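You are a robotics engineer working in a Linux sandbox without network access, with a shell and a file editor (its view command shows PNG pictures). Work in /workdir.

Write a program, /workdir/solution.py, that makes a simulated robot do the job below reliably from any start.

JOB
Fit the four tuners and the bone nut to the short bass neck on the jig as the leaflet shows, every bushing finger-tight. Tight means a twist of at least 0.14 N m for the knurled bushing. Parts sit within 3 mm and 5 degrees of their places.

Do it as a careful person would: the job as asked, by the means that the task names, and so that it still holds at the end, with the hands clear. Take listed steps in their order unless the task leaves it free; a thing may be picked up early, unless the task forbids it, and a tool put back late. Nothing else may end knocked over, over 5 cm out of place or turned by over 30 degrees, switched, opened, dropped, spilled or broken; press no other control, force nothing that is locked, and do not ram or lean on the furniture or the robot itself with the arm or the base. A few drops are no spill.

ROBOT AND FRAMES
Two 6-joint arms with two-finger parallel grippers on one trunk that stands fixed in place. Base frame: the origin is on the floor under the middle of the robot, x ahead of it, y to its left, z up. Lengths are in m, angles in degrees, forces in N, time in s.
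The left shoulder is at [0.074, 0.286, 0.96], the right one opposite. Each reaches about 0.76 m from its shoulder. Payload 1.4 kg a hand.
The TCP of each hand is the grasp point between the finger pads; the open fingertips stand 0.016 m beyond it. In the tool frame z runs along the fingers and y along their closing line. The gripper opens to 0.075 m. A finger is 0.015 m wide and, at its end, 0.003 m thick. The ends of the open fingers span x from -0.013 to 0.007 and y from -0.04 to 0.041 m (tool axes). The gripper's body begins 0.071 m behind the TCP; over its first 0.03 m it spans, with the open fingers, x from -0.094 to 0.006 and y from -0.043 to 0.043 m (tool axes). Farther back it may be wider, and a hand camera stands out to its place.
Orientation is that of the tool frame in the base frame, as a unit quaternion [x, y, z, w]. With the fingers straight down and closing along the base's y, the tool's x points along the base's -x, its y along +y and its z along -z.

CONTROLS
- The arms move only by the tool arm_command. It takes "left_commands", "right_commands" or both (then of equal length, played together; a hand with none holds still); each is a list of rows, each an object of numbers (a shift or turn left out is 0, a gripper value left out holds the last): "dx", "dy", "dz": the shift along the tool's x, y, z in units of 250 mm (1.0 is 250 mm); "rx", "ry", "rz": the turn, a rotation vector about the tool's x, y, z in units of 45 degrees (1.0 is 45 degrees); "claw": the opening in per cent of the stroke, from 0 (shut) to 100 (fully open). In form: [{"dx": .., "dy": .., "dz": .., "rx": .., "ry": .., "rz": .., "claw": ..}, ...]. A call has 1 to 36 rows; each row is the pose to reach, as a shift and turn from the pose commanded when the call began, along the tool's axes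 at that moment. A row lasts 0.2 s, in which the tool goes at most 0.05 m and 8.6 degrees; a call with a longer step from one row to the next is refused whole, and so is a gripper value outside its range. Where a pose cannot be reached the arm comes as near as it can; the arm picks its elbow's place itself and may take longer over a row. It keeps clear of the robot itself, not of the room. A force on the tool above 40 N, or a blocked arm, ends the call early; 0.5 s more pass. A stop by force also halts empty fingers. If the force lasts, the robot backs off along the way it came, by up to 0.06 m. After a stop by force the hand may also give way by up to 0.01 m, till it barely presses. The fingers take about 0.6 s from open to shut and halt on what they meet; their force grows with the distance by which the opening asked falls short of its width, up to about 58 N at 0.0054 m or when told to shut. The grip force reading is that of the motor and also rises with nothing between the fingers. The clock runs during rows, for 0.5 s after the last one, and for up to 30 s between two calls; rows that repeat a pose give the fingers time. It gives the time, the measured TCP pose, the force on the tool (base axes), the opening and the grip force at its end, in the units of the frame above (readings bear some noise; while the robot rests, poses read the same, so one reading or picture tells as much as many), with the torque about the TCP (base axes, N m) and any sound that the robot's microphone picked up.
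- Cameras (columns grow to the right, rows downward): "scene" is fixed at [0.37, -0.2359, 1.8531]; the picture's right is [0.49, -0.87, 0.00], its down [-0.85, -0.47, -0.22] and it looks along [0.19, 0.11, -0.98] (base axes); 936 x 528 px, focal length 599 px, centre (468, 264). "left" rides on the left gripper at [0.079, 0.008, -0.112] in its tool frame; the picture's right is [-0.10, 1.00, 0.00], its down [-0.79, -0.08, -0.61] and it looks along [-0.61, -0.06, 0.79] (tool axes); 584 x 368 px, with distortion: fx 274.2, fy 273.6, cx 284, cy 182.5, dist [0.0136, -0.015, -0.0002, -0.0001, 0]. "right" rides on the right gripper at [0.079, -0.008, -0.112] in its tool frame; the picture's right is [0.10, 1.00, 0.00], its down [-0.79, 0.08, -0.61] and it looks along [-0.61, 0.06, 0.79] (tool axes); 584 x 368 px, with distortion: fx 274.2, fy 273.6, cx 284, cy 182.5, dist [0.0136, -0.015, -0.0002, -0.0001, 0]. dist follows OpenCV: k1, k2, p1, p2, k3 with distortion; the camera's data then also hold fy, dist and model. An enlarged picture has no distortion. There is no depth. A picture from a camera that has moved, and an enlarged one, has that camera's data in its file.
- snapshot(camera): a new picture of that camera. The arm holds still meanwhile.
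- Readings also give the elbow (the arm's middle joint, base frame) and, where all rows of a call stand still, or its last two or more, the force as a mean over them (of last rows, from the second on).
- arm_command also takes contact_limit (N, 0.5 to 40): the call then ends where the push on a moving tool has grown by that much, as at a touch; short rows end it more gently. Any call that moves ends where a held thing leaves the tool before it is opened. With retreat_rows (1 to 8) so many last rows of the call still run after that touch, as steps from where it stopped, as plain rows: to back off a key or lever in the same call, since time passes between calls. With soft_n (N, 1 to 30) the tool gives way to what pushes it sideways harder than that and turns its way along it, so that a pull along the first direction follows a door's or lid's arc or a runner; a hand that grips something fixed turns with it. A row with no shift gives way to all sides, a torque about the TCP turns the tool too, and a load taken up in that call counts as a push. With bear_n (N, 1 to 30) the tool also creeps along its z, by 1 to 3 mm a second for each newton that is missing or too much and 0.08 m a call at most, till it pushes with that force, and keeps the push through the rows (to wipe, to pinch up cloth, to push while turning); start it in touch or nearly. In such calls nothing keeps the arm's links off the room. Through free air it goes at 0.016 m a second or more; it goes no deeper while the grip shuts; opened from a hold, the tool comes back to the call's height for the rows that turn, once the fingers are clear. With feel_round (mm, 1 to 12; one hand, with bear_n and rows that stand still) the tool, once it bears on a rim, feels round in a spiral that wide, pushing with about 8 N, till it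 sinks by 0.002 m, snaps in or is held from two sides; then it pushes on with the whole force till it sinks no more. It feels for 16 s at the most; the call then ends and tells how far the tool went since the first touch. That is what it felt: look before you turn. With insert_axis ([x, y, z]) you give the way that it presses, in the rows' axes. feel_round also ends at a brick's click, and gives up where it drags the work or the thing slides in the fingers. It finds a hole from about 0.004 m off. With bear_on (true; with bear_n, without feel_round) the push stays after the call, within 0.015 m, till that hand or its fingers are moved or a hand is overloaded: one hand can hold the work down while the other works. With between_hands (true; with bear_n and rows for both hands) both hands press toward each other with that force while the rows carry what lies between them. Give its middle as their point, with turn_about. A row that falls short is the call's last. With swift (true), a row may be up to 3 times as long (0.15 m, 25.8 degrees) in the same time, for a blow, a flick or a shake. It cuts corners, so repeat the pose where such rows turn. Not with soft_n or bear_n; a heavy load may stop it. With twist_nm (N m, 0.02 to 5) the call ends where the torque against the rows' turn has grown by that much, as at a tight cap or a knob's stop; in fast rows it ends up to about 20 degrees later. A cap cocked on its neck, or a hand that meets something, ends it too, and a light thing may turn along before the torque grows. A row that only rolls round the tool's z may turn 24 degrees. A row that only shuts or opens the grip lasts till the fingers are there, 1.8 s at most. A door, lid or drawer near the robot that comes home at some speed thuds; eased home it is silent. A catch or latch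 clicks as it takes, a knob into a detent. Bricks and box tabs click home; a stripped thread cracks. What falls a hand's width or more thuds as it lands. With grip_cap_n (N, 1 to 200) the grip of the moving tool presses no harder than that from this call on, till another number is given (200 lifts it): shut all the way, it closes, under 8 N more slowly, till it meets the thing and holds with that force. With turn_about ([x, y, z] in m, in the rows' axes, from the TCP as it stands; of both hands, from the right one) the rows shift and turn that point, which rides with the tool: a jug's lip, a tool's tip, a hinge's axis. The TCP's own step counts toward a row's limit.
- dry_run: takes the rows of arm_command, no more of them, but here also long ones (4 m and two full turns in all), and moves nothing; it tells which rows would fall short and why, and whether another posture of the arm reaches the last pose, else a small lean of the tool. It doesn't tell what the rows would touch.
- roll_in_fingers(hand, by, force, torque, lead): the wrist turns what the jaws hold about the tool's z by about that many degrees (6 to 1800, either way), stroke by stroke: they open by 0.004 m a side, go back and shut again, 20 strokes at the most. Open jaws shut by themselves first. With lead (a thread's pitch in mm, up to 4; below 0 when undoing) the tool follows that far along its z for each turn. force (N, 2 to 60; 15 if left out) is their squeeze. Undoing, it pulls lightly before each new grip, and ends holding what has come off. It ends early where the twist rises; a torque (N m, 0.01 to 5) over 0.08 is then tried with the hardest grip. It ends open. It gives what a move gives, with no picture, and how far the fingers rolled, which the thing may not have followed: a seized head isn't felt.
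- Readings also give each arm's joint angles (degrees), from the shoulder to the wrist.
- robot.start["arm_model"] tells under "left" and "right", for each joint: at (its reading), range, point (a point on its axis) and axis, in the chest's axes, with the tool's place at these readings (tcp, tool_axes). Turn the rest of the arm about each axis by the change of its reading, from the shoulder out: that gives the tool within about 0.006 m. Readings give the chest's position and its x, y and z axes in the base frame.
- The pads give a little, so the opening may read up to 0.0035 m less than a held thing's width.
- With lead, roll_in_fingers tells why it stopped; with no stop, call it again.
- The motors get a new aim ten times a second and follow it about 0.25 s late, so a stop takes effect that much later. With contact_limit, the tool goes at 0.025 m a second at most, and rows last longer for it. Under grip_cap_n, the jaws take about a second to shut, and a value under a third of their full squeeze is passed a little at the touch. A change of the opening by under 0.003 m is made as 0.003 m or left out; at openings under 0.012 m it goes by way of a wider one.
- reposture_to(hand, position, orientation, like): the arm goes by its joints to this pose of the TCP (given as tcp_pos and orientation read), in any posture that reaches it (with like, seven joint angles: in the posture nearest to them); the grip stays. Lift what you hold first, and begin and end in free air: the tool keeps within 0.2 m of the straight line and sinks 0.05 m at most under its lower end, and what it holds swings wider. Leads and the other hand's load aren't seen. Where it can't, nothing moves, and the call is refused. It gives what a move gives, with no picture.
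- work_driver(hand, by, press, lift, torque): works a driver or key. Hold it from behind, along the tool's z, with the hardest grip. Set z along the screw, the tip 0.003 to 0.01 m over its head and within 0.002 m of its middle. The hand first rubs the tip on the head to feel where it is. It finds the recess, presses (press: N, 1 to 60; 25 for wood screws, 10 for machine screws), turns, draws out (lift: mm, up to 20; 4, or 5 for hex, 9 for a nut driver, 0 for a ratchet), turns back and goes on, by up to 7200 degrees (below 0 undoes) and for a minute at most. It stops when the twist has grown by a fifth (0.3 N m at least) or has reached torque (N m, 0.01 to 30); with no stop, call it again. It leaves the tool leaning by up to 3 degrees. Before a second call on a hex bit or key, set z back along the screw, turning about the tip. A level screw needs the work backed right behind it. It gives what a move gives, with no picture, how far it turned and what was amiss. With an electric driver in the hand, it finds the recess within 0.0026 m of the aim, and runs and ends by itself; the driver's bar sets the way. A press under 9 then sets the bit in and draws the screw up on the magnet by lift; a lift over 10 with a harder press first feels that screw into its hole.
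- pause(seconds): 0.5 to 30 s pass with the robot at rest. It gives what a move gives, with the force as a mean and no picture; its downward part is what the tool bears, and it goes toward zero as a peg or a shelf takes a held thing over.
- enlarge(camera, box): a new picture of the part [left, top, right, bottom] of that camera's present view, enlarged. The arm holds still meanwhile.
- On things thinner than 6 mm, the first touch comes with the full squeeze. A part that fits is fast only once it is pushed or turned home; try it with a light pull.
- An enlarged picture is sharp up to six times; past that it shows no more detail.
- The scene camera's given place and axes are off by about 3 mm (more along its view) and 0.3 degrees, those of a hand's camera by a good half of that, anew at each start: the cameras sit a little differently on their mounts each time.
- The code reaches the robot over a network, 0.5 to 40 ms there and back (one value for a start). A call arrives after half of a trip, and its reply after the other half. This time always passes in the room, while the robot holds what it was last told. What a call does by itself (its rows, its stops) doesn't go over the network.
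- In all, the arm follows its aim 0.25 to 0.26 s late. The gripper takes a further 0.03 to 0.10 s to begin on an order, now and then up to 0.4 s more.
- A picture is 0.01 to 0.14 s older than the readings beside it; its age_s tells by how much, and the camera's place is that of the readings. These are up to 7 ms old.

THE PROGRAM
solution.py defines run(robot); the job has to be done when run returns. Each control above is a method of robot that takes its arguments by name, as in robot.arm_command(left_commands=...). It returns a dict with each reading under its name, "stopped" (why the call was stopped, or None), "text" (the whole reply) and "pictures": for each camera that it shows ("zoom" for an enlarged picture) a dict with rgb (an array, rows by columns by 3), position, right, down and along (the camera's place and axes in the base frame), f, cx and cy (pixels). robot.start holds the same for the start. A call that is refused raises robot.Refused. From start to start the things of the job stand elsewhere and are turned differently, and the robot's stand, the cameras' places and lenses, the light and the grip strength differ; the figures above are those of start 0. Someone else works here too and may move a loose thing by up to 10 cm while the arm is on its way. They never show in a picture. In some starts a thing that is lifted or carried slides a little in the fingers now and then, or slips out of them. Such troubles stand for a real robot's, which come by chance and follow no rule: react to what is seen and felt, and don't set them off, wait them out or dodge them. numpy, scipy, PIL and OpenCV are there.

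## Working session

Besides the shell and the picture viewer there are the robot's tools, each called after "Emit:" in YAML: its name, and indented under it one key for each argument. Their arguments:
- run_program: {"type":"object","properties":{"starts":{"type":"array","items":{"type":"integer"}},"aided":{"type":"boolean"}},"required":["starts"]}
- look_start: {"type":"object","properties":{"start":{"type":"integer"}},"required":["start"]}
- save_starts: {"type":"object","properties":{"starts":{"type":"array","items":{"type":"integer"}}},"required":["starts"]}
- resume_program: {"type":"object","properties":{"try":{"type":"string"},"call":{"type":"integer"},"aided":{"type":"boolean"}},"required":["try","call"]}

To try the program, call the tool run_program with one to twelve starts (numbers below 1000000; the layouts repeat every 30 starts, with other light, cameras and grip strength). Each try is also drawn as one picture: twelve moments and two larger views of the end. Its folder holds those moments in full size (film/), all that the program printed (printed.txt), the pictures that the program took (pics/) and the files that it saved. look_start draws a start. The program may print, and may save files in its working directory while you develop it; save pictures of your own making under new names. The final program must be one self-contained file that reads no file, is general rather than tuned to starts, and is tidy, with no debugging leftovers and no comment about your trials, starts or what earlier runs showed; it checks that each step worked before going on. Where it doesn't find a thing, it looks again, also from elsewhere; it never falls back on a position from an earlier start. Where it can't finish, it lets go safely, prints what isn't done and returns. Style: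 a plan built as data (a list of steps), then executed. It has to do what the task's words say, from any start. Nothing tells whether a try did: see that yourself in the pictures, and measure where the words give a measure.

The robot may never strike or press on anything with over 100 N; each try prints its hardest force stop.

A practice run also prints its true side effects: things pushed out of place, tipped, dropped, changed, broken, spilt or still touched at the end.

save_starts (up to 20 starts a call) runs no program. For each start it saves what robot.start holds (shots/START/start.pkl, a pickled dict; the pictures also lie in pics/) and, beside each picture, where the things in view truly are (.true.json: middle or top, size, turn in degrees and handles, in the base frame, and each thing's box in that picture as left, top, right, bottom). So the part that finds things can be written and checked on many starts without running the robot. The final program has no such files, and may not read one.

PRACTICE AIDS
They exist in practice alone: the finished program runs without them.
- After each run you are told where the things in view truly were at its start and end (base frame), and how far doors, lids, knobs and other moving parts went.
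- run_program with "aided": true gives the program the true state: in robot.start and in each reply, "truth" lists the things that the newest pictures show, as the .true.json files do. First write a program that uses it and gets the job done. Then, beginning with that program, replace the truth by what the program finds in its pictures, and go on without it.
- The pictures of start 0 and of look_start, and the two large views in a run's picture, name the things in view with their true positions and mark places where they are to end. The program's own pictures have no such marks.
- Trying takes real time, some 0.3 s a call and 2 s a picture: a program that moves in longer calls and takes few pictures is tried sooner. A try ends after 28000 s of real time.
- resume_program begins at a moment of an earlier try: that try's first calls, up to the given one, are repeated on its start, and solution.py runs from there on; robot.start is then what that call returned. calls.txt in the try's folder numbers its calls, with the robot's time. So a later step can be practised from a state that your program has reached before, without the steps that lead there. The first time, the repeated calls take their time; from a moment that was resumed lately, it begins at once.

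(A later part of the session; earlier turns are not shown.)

```bash
cd /workdir && ls src dev | head -100 && wc -l src/* && cat src/00_head.py src/10_shapes.py
```

```text
dev:
base.py
build.py
cams.pkl
collect_old.py
common.py
dbg.py
e1.py
e10.py
e11.py
e12.py
e13.py
e14.py
e15.py
e16.py
e17.py
e18.py
e2.py
e3.py
e4.py
e5.py
e6.py
e7.py
e8.py
e9.py
ed.py
fit60.pkl
hdr.py
kin.py
layouts.pkl
lib.py
looks24.pkl
looks26.pkl
m18.py
mklay.py
mock.py
mont.py
pshape.py
replay.py
show.py
sweep_029_start11.pkl
sweep_030_start4.pkl
sweep_030_start5.pkl
t1.py
t10.py
t100.py
t101.py
t102.py
t103.py
t104.py
t105.py
t106.py
t107.py
t108.py
t11.py
t110.py
t111.py
t112.py
t113.py
t114.py
t115.py
t116.py
t117.py
t118.py
t119.py
t12.py
t120.py
t121.py
t122.py
t13.py
t14.py
t15.py
t16.py
t17.py
t18.py
t19.py
t2.py
t20.py
t21.py
t22.py
t23.py
t24.py
t25.py
t26.py
t27.py
t28.py
t29.py
t3.py
t30.py
t31.py
t32.py
t33.py
t34.py
t35.py
t36.py
t37.py
t38.py
t39.py
t4.py
t40.py
    93 src/00_head.py
   267 src/10_shapes.py
   263 src/20_vision.py
   369 src/30_arm.py
   279 src/40_cell.py
   179 src/50_grips.py
   261 src/60_moves.py
   125 src/65_neck.py
   159 src/70_rings.py
    61 src/90_plan.py
  2056 total
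"""Fits four tuners, their washers and bushings, and the bone nut to a bass neck on its jig.

The parts are found by laying edge models over the pictures.  The same models tell where the
hands truly are, and a filter learns from this how the arms depart from their readings.
The jig stands too far off for an upright hand, so the hands work leaning forward.
"""
import collections
import contextlib
import dataclasses
import functools
import itertools

import cv2
import numpy as np
from scipy.spatial import ConvexHull, cKDTree
from scipy.spatial.transform import Rotation

MM = 0.001
DEG = np.pi / 180
BENCH = 0.74


class Setback(Exception):
    """A step did not do what it should."""


class Halt(Setback):
    """A move was ended early."""


# ---------------------------------------------------------------- poses (4 x 4 matrices)

def shift(x=0.0, y=0.0, z=0.0):
    pose = np.eye(4)
    pose[:3, 3] = x, y, z
    return pose


def turn(axis, degrees):
    i, j = {"x": (1, 2), "y": (2, 0), "z": (0, 1)}[axis]
    pose = np.eye(4)
    pose[i, i] = pose[j, j] = np.cos(degrees * DEG)
    pose[j, i] = np.sin(degrees * DEG)
    pose[i, j] = -pose[j, i]
    return pose


def inverse(pose):
    out = np.eye(4)
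    out[:3, :3] = pose[:3, :3].T
    out[:3, 3] = -pose[:3, :3].T @ pose[:3, 3]
    return out


def apply(pose, points):
    return np.asarray(points, float) @ pose[:3, :3].T + pose[:3, 3]


def motion(twist, pivot):
    """The move that turns by twist[3:] about the pivot and shifts by twist[:3]; one for each twist."""
    pose = np.tile(np.eye(4), twist.shape[:-1] + (1, 1))
    pose[..., :3, :3] = Rotation.from_rotvec(twist[..., 3:]).as_matrix()
    pose[..., :3, 3] = twist[..., :3] + pivot - pose[..., :3, :3] @ pivot
    return pose


def gap(pose, other):
    """The shift and the rotation vector, in base axes, that lead from other to pose."""
    spin = Rotation.from_matrix(pose[:3, :3] @ other[:3, :3].T).as_rotvec()
    return np.r_[pose[:3, 3] - other[:3, 3], spin]


def heading(pose):
    return np.arctan2(pose[1, 0], pose[0, 0]) / DEG


def slant(pose):
    return np.arccos(np.clip(pose[2, 2], -1, 1)) / DEG


def wrap(degrees, period=360):
    return (degrees + period / 2) % period - period / 2


def standing(x, y, yaw=0.0, height=0.0):
    return shift(x, y, BENCH + height) @ turn("z", yaw)


def spread(xy, z, tilt, yaw):
    """Standard deviations of a pose, from millimetres and degrees."""
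    return np.array([xy * MM, xy * MM, z * MM, tilt * DEG, tilt * DEG, yaw * DEG]) + 1e-7


# ---------------------------------------------------------------- shapes (in mm)

WALL, WOOD, CHERRY, CORK = (150, 135, 105), (175, 143, 97), (170, 110, 60), (160, 110, 62)
MAPLE, ROSEWOOD, WALNUT = (212, 160, 66), (62, 50, 50), (95, 62, 48)
BLACK, GRAPHITE, SLATE, SHADOW = (28, 28, 28), (35, 35, 35), (55, 58, 60), (55, 35, 18)
BONE, BRASS, BRONZE = (240, 235, 212), (235, 190, 50), (150, 95, 20)
STEEL, SHINE, MIRROR = (185, 178, 162), (225, 222, 212), None


class Solid:
    """A convex piece of a thing: its face planes, its edges, points on its skin and its colour.

    traced tells which edges are looked for in pictures: "all", "upper" or "none".
    """

    def __init__(self, corners, colour, traced="all"):
        corners = np.asarray(corners, float) * MM
        hull = ConvexHull(corners)
        self.planes, face = np.unique(np.round(hull.equations, 7), axis=0, return_inverse=True)
        self.corners, self.colour = corners[hull.vertices], colour
        self.triangles = corners[hull.simplices]
        ends, faces = [], []
        for i, simplex in enumerate(hull.simplices):
            for k, j in enumerate(hull.neighbors[i]):
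                underneath = min(self.planes[face[i], 2], self.planes[face[j], 2]) < -0.9
                wanted = traced == "all" or (traced == "upper" and not underneath)
                if i < j and face[i] != face[j] and wanted:
                    a, b = corners[np.delete(simplex, k)]
                    cuts = np.linspace(a, b, int(np.linalg.norm(b - a) / 0.02) + 2)
                    ends += zip(cuts, cuts[1:])
                    faces += [(face[i], face[j])] * (len(cuts) - 1)
        self.ends, self.faces = np.reshape(ends, (-1, 2, 3)), np.array(faces, int).reshape(-1, 2)
        normals = self.planes[self.faces, :3]
        self.sharp = (normals[:, 0] * normals[:, 1]).sum(1) < 0.5

    @functools.lru_cache(None)
    def skin(self, spacing):
        points = [self.corners]
        for triangle in self.triangles:
            tip = np.linalg.norm(np.roll(triangle, 1, 0) - np.roll(triangle, -1, 0), axis=1).argmin()
            a, b, c = np.roll(triangle, -tip, 0)
            length = max(np.linalg.norm(b - a), np.linalg.norm(c - a))
            for share in np.linspace(0, 1, int(length / spacing) + 2)[1:]:
                count = int(share * np.linalg.norm(c - b) / spacing) + 2
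                points.append(np.linspace(a + share * (b - a), a + share * (c - a), count))
        points = np.concatenate(points)
        return points[np.unique(np.round(points / (0.7 * spacing)), axis=0, return_index=True)[1]]


def prism(outline, low, high, colour, traced="all"):
    return Solid([(x, y, z) for x, y in outline for z in (low, high)], colour, traced)


def box(xs, ys, zs, colour, traced="all"):
    return Solid(list(itertools.product(xs, ys, zs)), colour, traced)


def lathe(profile, colour, x=0.0, y=0.0, sides=24, traced="all"):
    """A round piece with an upright axis, from (diameter, height) pairs."""
    angles = np.arange(sides) * 2 * np.pi / sides
    return Solid([(x + d / 2 * np.cos(a), y + d / 2 * np.sin(a), z)
                  for d, z in profile for a in angles], colour, traced)


def spot(diameter, z, colour, x=0.0, y=0.0, sides=24):
    return lathe([(diameter, z), (diameter, z + 0.06)], colour, x, y, sides)


PITCH = 45.0
BOARD, RIM, CORK_TOP = 18.0, 25.0, 24.0
CASE, THREAD_TOP, POST_TOP = 14.0, 38.0, 52.0
HEAD_BACK, HEAD_FACE, SLOT_FLOOR, FRETBOARD = 8.0, 22.0, 24.0, 29.0
NECK_AXIS, SLOT, NECK_END = -12.0, -180.0, -554.5
RIDGE, SEAT_PITCH, WASHER_THICK, BUSHING_HIGH, NUT_HIGH = 15.0, 48.0, 2.0, 9.0, 10.5


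def half_width(y):
    return 19.0 + 9.0 * (y - SLOT) / (NECK_END - SLOT)


def jig_shape():
    """The origin is on the bench under the first pocket; the pockets follow along -y."""
    solids = [box((-52.2, 62.6), (40.0, -569.2), (0, BOARD), CHERRY),
              box((-47.0, 23.0), (-490.0, -549.5), (BOARD, CORK_TOP), CORK)]
    for x, y in itertools.product((-40.7, 50.6), (28.1, -560.3)):
        solids.append(lathe([(7.4, BOARD), (4.4, BOARD + 1.5)], STEEL, x, y, 12))
    for y in -PITCH * np.arange(4):
        high = (BOARD, RIM)
        solids.append(box((-19.5, -16.0), (y - 17.4, y + 17.4), high, SLATE))
        for side in (-1, 1):
            solids.append(box((-19.5, 19.5), (y + side * 13.5, y + side * 17.4), high, SLATE))
            solids.append(box((16.0, 19.5), (y + side * 5.5, y + side * 17.4), high, SLATE))
    return solids


def neck_shape():
    """The origin is under the first hole, level with the back of the heel."""
    def strip(start, end):
        return [(NECK_AXIS + side * half_width(y), y) for y in (start, end) for side in (-1, 1)]

    head = [(17.8, 23.8), (13.8, 27.8), (-15.9, 27.8), (-46.0, -9.9), (-52.0, -124.8),
            (-31.0, -172.0), (7.0, -172.0), (17.8, -150.0)]
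    back = [(NECK_AXIS + half_width(y) * np.cos(a), y, SLOT_FLOOR - 22 * np.sin(a))
            for y in (-172.0, -470.0) for a in np.linspace(0, np.pi, 9)]
    solids = [prism(head, HEAD_BACK, HEAD_FACE, MAPLE, "upper"),
              prism(strip(SLOT - 3, NECK_END), SLOT_FLOOR, FRETBOARD, ROSEWOOD),
              prism(strip(SLOT + 3, SLOT + 8), SLOT_FLOOR, FRETBOARD, ROSEWOOD),
              Solid(back, MAPLE, "none"),
              prism(strip(-470.0, NECK_END), 0, SLOT_FLOOR, MAPLE, "none")]
    solids += [spot(13.0, HEAD_FACE, SHADOW, 0, -PITCH * i) for i in range(4)]
    frets = SLOT - 583.2 * (1 - 0.5 ** (np.arange(18) / 12))
    solids += [spot(5.5, FRETBOARD, BONE, NECK_AXIS, frets[i - 1:i + 1].mean(), 12)
               for i in (3, 5, 7, 9, 12, 15, 17)]
    return solids


def tuner_shape(dull, key_colour):
    """The origin is under the post; the key points along x.  The lid shines, but for a dull margin."""
    def rounded(*corners):
        return [(sx * (15.0 - a), sy * (12.9 - b), z) for sx in (-1, 1) for sy in (-1, 1) for a, b, z in corners]

    key = [(x, side * y) for x, y in ((30.6, 5.9), (44.3, 14.7), (55.0, 9.8)) for side in (-1, 1)]
    return [Solid(rounded((2, 2, 0), (0, 2, 2), (2, 0, 2), (0, 2, CASE - 1.3), (2, 0, CASE - 1.3)), MIRROR),
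            Solid(rounded((dull, 2, CASE - 1.3), (2, dull, CASE - 1.3), (2, 2, CASE)), SHINE),
            Solid(rounded(*[(a, b, CASE - z) for a, b in ((-0.05, 2), (2, -0.05)) for z in (1.3, 3.5)]), STEEL, "none"),
            prism(key, 8.2, 11.7, key_colour, "upper"), box((15, 31), (-2.2, 2.2), (7.8, 12), STEEL, "none"),
            lathe([(11.8, CASE), (11.8, THREAD_TOP - 1.5), (9, THREAD_TOP)], MIRROR),
            lathe([(9, THREAD_TOP), (9, POST_TOP - 2.5), (6.2, POST_TOP)], MIRROR),
            spot(6.2, POST_TOP, STEEL, sides=16)]


def rest_shape():
    """The origin is on the bench under the first washer; the others follow along -y."""
    return [box((-21.8, 21.8), (24.5, -224.5), (0, 6), WALNUT),
            box((-3, 3), (21, -165), (6, RIDGE), WALNUT, "none"),
            box((-7, 7), (-186, -210), (6, 11), WALNUT, "none")]


def surroundings_shape():
    """What the hands keep out of, in the jig's frame: the leaflet behind it and the next workplace."""
    return [box((85, 400), (-1500, 600), (0, 250), WALL, "none"),
            box((-160, 400), (-1500, -940), (0, 200), WALL, "none"),
            box((-178, -106), (-896, -824), (0, 26), WALL, "none"),
            lathe([(48, 0), (48, 105)], WALL, -142, -860, 12, "none")]


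def ring_shape(outer, high, colour):
    return [lathe([(outer - 1.6, 0), (outer, 0.8), (outer, high - 0.6), (outer - 1, high - 0.1)], colour, sides=32)]


def finger_shape(side):
    """In tool axes, with the pad at y = 0; from its end back to the slide."""
    sections = [[(x, side * y, z) for x in (back, 6.0) for y in (0, thick)]
                for back, thick, z in ((-5.9, 2.9, 14.3), (-26.2, 7.5, -12.3), (-50.0, 26.1, -58.2))]
    return [Solid(sections[0] + sections[1], BLACK), Solid(sections[1] + sections[2], BLACK)]


SHAPES = {
    "jig": jig_shape(),
    "neck": neck_shape(),
    "tuner": tuner_shape(0.1, STEEL),
    "tuner from above": tuner_shape(1.7, MIRROR),
    "rest": rest_shape(),
    "washer": ring_shape(24, WASHER_THICK, GRAPHITE) + [spot(13.3, WASHER_THICK, WALNUT)],
    "bushing": ring_shape(20.3, BUSHING_HIGH, BRONZE) + [spot(19.8, BUSHING_HIGH - 0.1, BRASS),
                                                         spot(13.6, BUSHING_HIGH, (85, 62, 35))],
    "nut": [box((-19, 19), (-2.4, 2.4), (0, NUT_HIGH), BONE)],
    "bench": [box((-500, 700), (-1500, 1500), (-30, 0), WOOD, "none")],
    "surroundings": surroundings_shape(),
    "finger+": finger_shape(1),
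    "finger-": finger_shape(-1),
    "palm": [box((-94, 6), (-48, 48), (-101, -58), BLACK, "none"),
             box((-76, -12), (-32, 32), (-200, -101), BLACK, "none")],
    "camera": [box((62, 96), (-25, 25), (-132, -100), BLACK, "none"),
               box((-12, 70), (-6, 6), (-135, -112), BLACK, "none")],
}


def tip_over(name, down, height, shine=None):
    """Adds the shape of a part that lies with that direction down, and gives the pose of the part in it.

    The origin is under the part's axis at that height, and the top lies toward x.  Of a metal part,
    only the face that is turned up shines.
    """
    solids, up = SHAPES[name.split()[0]], -np.array(down) / np.linalg.norm(down)
    across, pose = np.cross(up, (0, 0, 1)) / np.hypot(*up[:2]), np.eye(4)
    pose[:3, :3] = np.cross(across, up), across, up
    pose[:3, 3] = -pose[0, 2] * height * MM, 0, -min((solid.corners @ up).min() for solid in solids)
    pieces = [(solid, MIRROR if shine else solid.colour) for solid in solids if len(solid.ends)]
    pieces += [(box(*shine, (1, CASE - 1), SHINE), SHINE)] if shine else []
    SHAPES[name] = [Solid(apply(pose, solid.corners) / MM, colour) for solid, colour in pieces]
    return pose


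TIPPED = {name: tip_over(name, *how) for name, *how in (
    ("tuner on its left", (-0.03, 0.97, 0.23), 31, ((-14, 14), (-13, -12))),
    ("tuner on its right", (-0.03, -0.97, 0.23), 31, ((-14, 14), (12, 13))),
    ("tuner on its back", (-0.96, 0, 0.28), 31, ((14.1, 15.1), (-12, 12))),
    ("nut on its side", (0, 1, 0), NUT_HIGH / 2))}


class Thing:
    """A shape at a pose."""

    def __init__(self, kind, pose):
        self.kind, self.pose, self.solids = kind, pose, SHAPES[kind]

    @property
    def place(self):
        return self.pose[:3, 3]

    def moved(self, move):
        return Thing(self.kind, move @ self.pose)

    def skin(self, spacing=0.004):
        return apply(self.pose, np.concatenate([solid.skin(spacing) for solid in self.solids]))


GROUND = Thing("bench", standing(0.6, 0))


def hand_parts(pose, width):
    return [Thing("finger+", pose @ shift(y=width / 2)), Thing("finger-", pose @ shift(y=-width / 2)),
            Thing("palm", pose)]


@functools.lru_cache(None)
def hand_skin(width):
    parts = hand_parts(np.eye(4), width) + [Thing("camera", np.eye(4))]
    return np.concatenate([part.skin(0.003 if "finger" in part.kind else 0.008) for part in parts])


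class Relief:
    """How high the things stand over each square millimetre of the bench, with a margin round them."""

    CORNER, SIZE = np.array([0.0, -0.9]), np.array([1000, 1800])

    def __init__(self, things, margin):
        heights = np.zeros(self.SIZE, np.float32)
        solids = [apply(thing.pose, solid.corners) for thing in things for solid in thing.solids]
        for corners in sorted(solids, key=lambda corners: corners[:, 2].max()):
            outline = cv2.convexHull(self.cells(corners)[:, ::-1].copy())
            cv2.fillConvexPoly(heights, outline, float(corners[:, 2].max() - BENCH))
        disc = cv2.getStructuringElement(cv2.MORPH_ELLIPSE, (2 * round(margin / MM) + 1,) * 2)
        self.heights = cv2.dilate(heights, disc)

    def cells(self, points):
        return np.clip(np.round((points[:, :2] - self.CORNER) / MM), 0, self.SIZE - 1).astype(np.int32)

    def under(self, points):
        return BENCH + self.heights[tuple(self.cells(points).T)].astype(float)

    def headroom(self, points):
        return (points[:, 2] - self.under(points)).min()

    def lay(self, thing):
        """The pose in which a thing with a flat base comes to rest at its place, level or leaning."""
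        pose = standing(*thing.place[:2], heading(thing.pose))
        base = Thing(thing.kind, pose).skin(0.002)
        base = base[base[:, 2] < BENCH + MM]
        props = np.c_[base[:, :2] - pose[:2, 3], self.under(base) - BENCH]
        planes = ConvexHull(np.vstack([props, (0, 0, -1)])).equations
        plane = min(planes[planes[:, 2] > 0.01], key=lambda plane: -plane[3] / plane[2])
        tilt = np.cross((0, 0, 1), plane[:3]) / np.sinc(np.arccos(min(plane[2], 1)) / np.pi)
        return motion(np.r_[0, 0, -plane[3] / plane[2], tilt], pose[:3, 3]) @ pose
```

```bash
cd /workdir && cat src/20_vision.py
```

```text
# ---------------------------------------------------------------- laying shapes over pictures

class View:
    """A picture with its camera; the pose's axes are the picture's right, down and along."""

    def __init__(self, picture):
        self.rgb = np.ascontiguousarray(picture["rgb"], np.uint8)
        self.size = np.array(self.rgb.shape[1::-1])
        self.focal = np.array([picture["f"], picture.get("fy", picture["f"])], float)
        self.centre = np.array([picture["cx"], picture["cy"]], float)
        self.bend = np.asarray(picture.get("dist", (0, 0)), float)[:2]
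        self.pose = np.eye(4)
        axes = np.stack([picture["right"], picture["down"], picture["along"]], 1)
        self.pose[:3, :3] = Rotation.from_matrix(axes).as_matrix()
        self.pose[:3, 3] = picture["position"]
        self.blurred = {}

    def swell(self, flat):
        r2 = np.minimum((flat ** 2).sum(-1, keepdims=True), 2.0)
        return 1 + r2 * (self.bend[0] + r2 * self.bend[1])

    def depth(self, points):
        return (points - self.pose[:3, 3]) @ self.pose[:3, 2]

    def project(self, points):
        local = (np.asarray(points, float) - self.pose[:3, 3]) @ self.pose[:3, :3]
        flat = local[..., :2] / np.maximum(local[..., 2:], 1e-3)
        return flat * self.swell(flat) * self.focal + self.centre

    def rays(self, pixels):
        flat = (np.asarray(pixels, float) - self.centre) / self.focal
        flat = flat / self.swell(flat / self.swell(flat))
        return flat @ self.pose[:3, :2].T + self.pose[:3, 2]

    def shows(self, pixels, border=0):
        return ((pixels > border) & (pixels < self.size - border)).all(-1)

    def gain(self):
        """The factors that bring the bench top, which most of the work area shows, to its own colour."""
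        level = np.stack(np.meshgrid(np.linspace(0.4, 0.8, 40), np.linspace(-0.5, 0.4, 80), BENCH), -1)
        pixels = self.project(level.reshape(-1, 3))
        seen = self.colours(pixels[None], 2.0)[0, self.shows(pixels)]
        return np.float32(WOOD) / np.median(seen, axis=0).clip(20) if len(seen) else 1.0

    def colours(self, pixels, blur):
        if blur not in self.blurred:
            self.blurred[blur] = cv2.GaussianBlur(self.rgb, (0, 0), blur)
        return cv2.remap(self.blurred[blur], (pixels - 0.5).astype(np.float32), None,
                         cv2.INTER_LINEAR, borderMode=cv2.BORDER_REPLICATE).astype(np.float32)


def cast(view, things, pixels):
    """What each pixel should show: its depth, the solid's number and its colour (nan: a mirror)."""
    rays = view.rays(pixels)
    depth, owner = np.full(len(rays), 9.0), np.full(len(rays), -1)
    colour = np.tile(np.array(WALL, float), (len(rays), 1))
    number = -1
    for thing in things:
        eye, local = apply(inverse(thing.pose), view.pose[:3, 3]), rays @ thing.pose[:3, :3]
        for solid in thing.solids:
            number += 1
            corners = apply(thing.pose, solid.corners)
            ahead = view.depth(corners) > 0.01
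            if not ahead.any():
                continue
            near = np.arange(len(rays))
            if ahead.all():
                outline = view.project(corners)
                near = near[((pixels > outline.min(0) - 2) & (pixels < outline.max(0) + 2)).all(1)]
            if not len(near):
                continue
            slope = local[near] @ solid.planes[:, :3].T + 1e-12
            meets = -(solid.planes[:, :3] @ eye + solid.planes[:, 3]) / slope
            entries = np.where(slope < 0, meets, -9.0)
            face, entry = entries.argmax(1), entries.max(1)
            hit = (entry < np.where(slope > 0, meets, 9.0).min(1)) & (entry > 0) & (entry < depth[near])
            upward = solid.planes[face[hit], :3] @ thing.pose[2, :3]
            near = near[hit]
            depth[near], owner[near] = entry[hit], number
            shade = (0.65 + 0.35 * upward)[:, None]
            colour[near] = shade * solid.colour if solid.colour else np.nan
    return depth, owner, colour


class Edges:
    """Points on the visible edges of some things, with the change of colour expected at each."""

    def __init__(self, view, things, others, spacing=4.0):
        ends, owners, number = [np.zeros((0, 2, 3))], [np.zeros((0, 2), int)], -1
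        for k, thing in enumerate(things):
            eye = apply(inverse(thing.pose), view.pose[:3, 3])
            for solid in thing.solids:
                number += 1
                if len(solid.ends):
                    front = (solid.planes[:, :3] @ eye + solid.planes[:, 3] > 0)[solid.faces].sum(1)
                    seen = (front == 1) | ((front == 2) & solid.sharp)
                    ends.append(apply(thing.pose, solid.ends[seen]))
                    owners.append(np.tile([number, k], (seen.sum(), 1)))
        ends, owners = np.concatenate(ends), np.concatenate(owners)
        pixels = view.project(ends)
        keep = (view.depth(ends) > 0.02).all(1) & view.shows(pixels.mean(1), -0.3 * view.size[0])
        ends, owners, run = ends[keep], owners[keep], pixels[keep, 1] - pixels[keep, 0]
        lengths = np.linalg.norm(run, axis=1) + 1e-9
        marks = np.arange(spacing / 2, lengths.sum(), max(spacing, lengths.sum() / 2500))
        piece = np.searchsorted(lengths.cumsum(), marks)
        share = (lengths.cumsum()[piece] - marks) / lengths[piece]
        points = ends[piece, 1] + share[:, None] * (ends[piece, 0] - ends[piece, 1])
        normals = (run[piece] / lengths[piece, None])[:, ::-1] * [1, -1]
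        pixels = view.project(points)
        sides = np.concatenate([pixels + 1.2 * normals, pixels - 1.2 * normals])
        depth, owner, colour = (np.array(np.split(a, 2)) for a in cast(view, things + others, sides))
        own, mirror = owner == owners[piece, 0], np.isnan(colour[..., 0]).any(0)
        hidden = (~own & (depth < view.depth(points) - 0.004 - 3 * view.depth(points) ** 2
                          / view.focal[0] / np.abs(view.pose[2, 3] - points[:, 2]).clip(0.02))).any(0)
        contrast = np.nan_to_num(colour[0] - colour[1])
        strength = np.linalg.norm(contrast, axis=1)
        keep = (view.shows(pixels, 4) & own.any(0) & ~hidden
                & np.where(mirror, ~np.isnan(colour[..., 0]).all(0), strength > 25))
        self.view, self.points, self.normals = view, points[keep], normals[keep]
        self.contrast = (contrast / (strength[:, None] + 1e-9))[keep]
        self.mirror, self.thing = mirror[keep], owners[piece, 1][keep]

    def response(self, change):
        """How well changes of colour (edges by trials by 3) match what is expected, 0 to 1."""
        signed = np.einsum("ijk,ik->ij", change, self.contrast)
        value = np.where(self.mirror[:, None], 0.7 * np.linalg.norm(change, axis=2), signed)
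        return value.clip(0) / (np.abs(value) + 12)

    def scores(self, moves, blur):
        """The mean match of the edges after each of the moves."""
        scores = []
        for some in np.array_split(moves, len(moves) // 400 + 1):
            points = np.einsum("kab,ib->ika", some[:, :3, :3], self.points) + some[:, :3, 3]
            pixels, step = self.view.project(points), blur * self.normals[:, None]
            change = self.view.colours(pixels + step, blur) - self.view.colours(pixels - step, blur)
            scores.append((self.response(0.5 * change) * self.view.shows(pixels)).mean(0))
        return np.concatenate(scores)

    def offsets(self, move, reach):
        """How far along its normal each edge is found, and how clearly."""
        steps = np.arange(-reach - 2, reach + 2.01, 0.5)
        pixels = self.view.project(apply(move, self.points))[:, None] + steps[:, None] * self.normals[:, None]
        along = 1.5 * self.normals[:, None, ::-1] * [1, -1]
        profile = sum(self.view.colours(pixels + k * along, 0.7) for k in (-1, 0, 1)) / 3
        match, steps = self.response((profile[:, 3:] - profile[:, :-3]) / 1.5), steps[:-3] + 0.75
        left, middle, right = match[:, :-2], match[:, 1:-1], match[:, 2:]
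        peaks = np.where((middle >= left) & (middle > right), middle, 0)
        best = (peaks * np.exp(-0.5 * (steps[1:-1] / reach) ** 2)).argmax(1)
        a, b, c = (m[np.arange(len(best)), best] for m in (left, middle, right))
        found = steps[1:-1][best] + 0.25 * ((a - c) / np.minimum(a - 2 * b + c, -1e-6)).clip(-2, 2)
        return found, (2.5 * peaks[np.arange(len(best)), best] - 0.25).clip(0, 1)

    def jacobian(self, move, pivot):
        points = apply(move, self.points)
        here = self.view.project(points)
        slope = np.stack([((self.view.project(points + 1e-5 * axis) - here) * self.normals).sum(1)
                          for axis in np.eye(3)], 1) / 1e-5
        return np.hstack([slope, np.cross(points - pivot, slope)])


class Fit:
    """The move that lays some things over pictures of them, and how well it does.

    sigma holds the move to what is likely; information is what the pictures tell about it,
    and quality the share of the expected edges that is seen.
    """

    def __init__(self, views, things, others, pivot, sigma, reaches=(6, 3, 1.5), start=None):
        self.move = np.eye(4) if start is None else start
        self.information, self.quality, self.count = np.zeros((6, 6)), 0.0, 0
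        self.shares = np.zeros((2, len(things)))
        prior = np.diag(np.asarray(sigma) ** -2.0) if np.ndim(sigma) == 1 else np.linalg.inv(sigma)
        for reach in reaches:
            moved = [thing.moved(self.move) for thing in things]
            sets = [e for e in (Edges(view, moved, others) for view in views) if len(e.points)]
            if not sets:
                return
            base = inverse(self.move)
            for _ in range(3):
                since, centre = self.move @ base, apply(self.move, pivot)
                found, clear = map(np.concatenate, zip(*(e.offsets(since, reach) for e in sets)))
                jacobian = np.concatenate([e.jacobian(since, centre) for e in sets])
                so_far, step = gap(self.move @ shift(*pivot), shift(*pivot)), np.zeros(6)
                for width in (reach, 0.6 * reach, 0.4 * reach + 0.2):
                    weight = clear / (1 + ((found - jacobian @ step) / width) ** 2) ** 2
                    self.information = jacobian.T @ (jacobian * weight[:, None]) / (2 + reach) ** 2
                    pull = jacobian.T @ (weight * found) / (2 + reach) ** 2
                    step = np.linalg.solve(self.information + prior, pull - prior @ so_far)
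                self.move = motion(step, centre) @ self.move
        seen = clear * np.exp(-0.5 * ((found - jacobian @ step) / 1.2) ** 2)
        owner = np.concatenate([e.thing for e in sets])
        self.shares = np.array([np.bincount(owner, w, len(things)) for w in (seen, None)])
        self.quality, self.count = seen.mean(), len(seen)


def best_fit(views, things, others, pivot, sigma, moves, blur=2.0, tries=3):
    """Tries the moves on the views and refines the best few that differ."""
    counts = {view: len(Edges(view, things, others).points) for view in views}
    sets = [Edges(view, things, others, 4.0 * max(1, count / 250)) for view, count in counts.items() if count >= 10]
    if not sets:
        return Fit(views, things, others, pivot, sigma)
    scores, fits = sum(edges.scores(moves, blur) for edges in sets), []
    probes = sets[-1].points[::len(sets[-1].points) // 6 + 1]
    places = sets[-1].view.project(np.einsum("kab,ib->kia", moves[:, :3, :3], probes) + moves[:, None, :3, 3])
    for _ in range(tries):
        best = scores.argmax()
        if fits and scores[best] < 0.75 * top:
            break
        top = top if fits else scores[best]
        fits.append(Fit(views, things, others, pivot, sigma, (3 * blur, 2 * blur, 3, 1.5), moves[best]))
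        scores[np.linalg.norm(places - places[best], axis=2).mean(1) < 3 * blur] = -1
    most = max(fit.count for fit in fits) + 1
    return max(fits, key=lambda fit: fit.quality * min(1, fit.count / most / 0.7))


def grid(pivot, axes, spans, steps):
    """Moves along and about the given axes: spans and steps hold three shifts and three turns."""
    ranges = [np.arange(-round(span / step), round(span / step) + 1) * step if span else [0.0]
              for span, step in zip(spans, steps)]
    twists = np.stack(np.meshgrid(*ranges), -1).reshape(-1, 2, 3) @ axes.T
    return motion(twists.reshape(-1, 6), pivot)


def scatter(pivot, sigma, count=600):
    """Moves of a likely size, the first of them none at all."""
    sizes = np.linspace(0, 2, count)[:, None] ** 0.5
    return motion(np.random.default_rng(0).normal(size=(count, 6)) * sigma * sizes, pivot)


def slopes(picture, hue, low, high):
    """Which way a map grows in that hue between two levels, with strong edges counting alike."""
    grey = np.clip((picture @ np.float32(hue) - low) / (high - low), 0.1, 0.9).astype(np.float32)
    slope = np.stack(np.gradient(cv2.GaussianBlur(grey, (0, 0), 1.2)), -1)
    return slope / (np.linalg.norm(slope, axis=2, keepdims=True) + 0.15)


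def likely_poses(view, model, top, yaws, region, ground, hue=None, step=0.0015):
    """Where and how turned a thing, lying as the model does on a ground of that colour, best matches the picture."""
    corners = apply(model.pose, np.concatenate([solid.corners for solid in model.solids]))
    radius = int(min(np.linalg.norm(corners[:, :2], axis=1).max(), 0.2) / step) + 4
    size = (np.subtract(region[1], region[0]) / step).astype(int) + 1
    x, y = np.meshgrid(*(region[0][i] + step * np.arange(-radius, size[i] + radius) for i in (0, 1)),
                       indexing="ij")
    level = np.stack([x, y, np.full_like(x, model.place[2] + top * MM)], -1)
    shown = view.shows(view.project(level), 2) & (view.depth(level) > 0.02)
    eye = View({"rgb": np.zeros((2 * radius + 1,) * 2 + (3,)), "f": 5 / step, "cx": radius, "cy": radius,
                "position": (0, 0, level[0, 0, 2] + 5), "right": (0, 1, 0), "down": (1, 0, 0),
                "along": (0, 0, -1)})
    _, owner, drawn = cast(eye, [model], np.indices(eye.size).T.reshape(-1, 2))
    drawn = np.where(owner[:, None] < 0, ground, np.where(np.isnan(drawn), STEEL, drawn))
    hue = (drawn - ground).mean(0) if hue is None else hue
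    drawn = drawn.reshape(eye.rgb.shape).astype(np.float32)
    low, high = np.dot(ground, hue), (drawn @ hue).max()
    field = slopes(view.colours(view.project(level), 0.7) * view.gain(), hue, low, high) * shown[..., None]
    best, best_yaw = np.full(size, -1.0), np.zeros(size)
    for yaw in yaws:
        spin = cv2.getRotationMatrix2D((radius, radius), float(yaw), 1)
        pattern = slopes(cv2.warpAffine(drawn, spin, drawn.shape[:2], borderValue=ground), hue, low, high)
        score = cv2.matchTemplate(field, pattern, cv2.TM_CCORR) / (pattern ** 2).sum()
        best_yaw[score > best], best = yaw, np.maximum(score, best)
    peaks = np.argwhere((best >= cv2.dilate(best, np.ones((9, 9)))) & (best > 0.25))
    return [(shift(*(region[0] + step * peak)) @ turn("z", best_yaw[tuple(peak)]) @ model.pose,
             best[tuple(peak)]) for peak in peaks[np.argsort(-best[tuple(peaks.T)])]]
```

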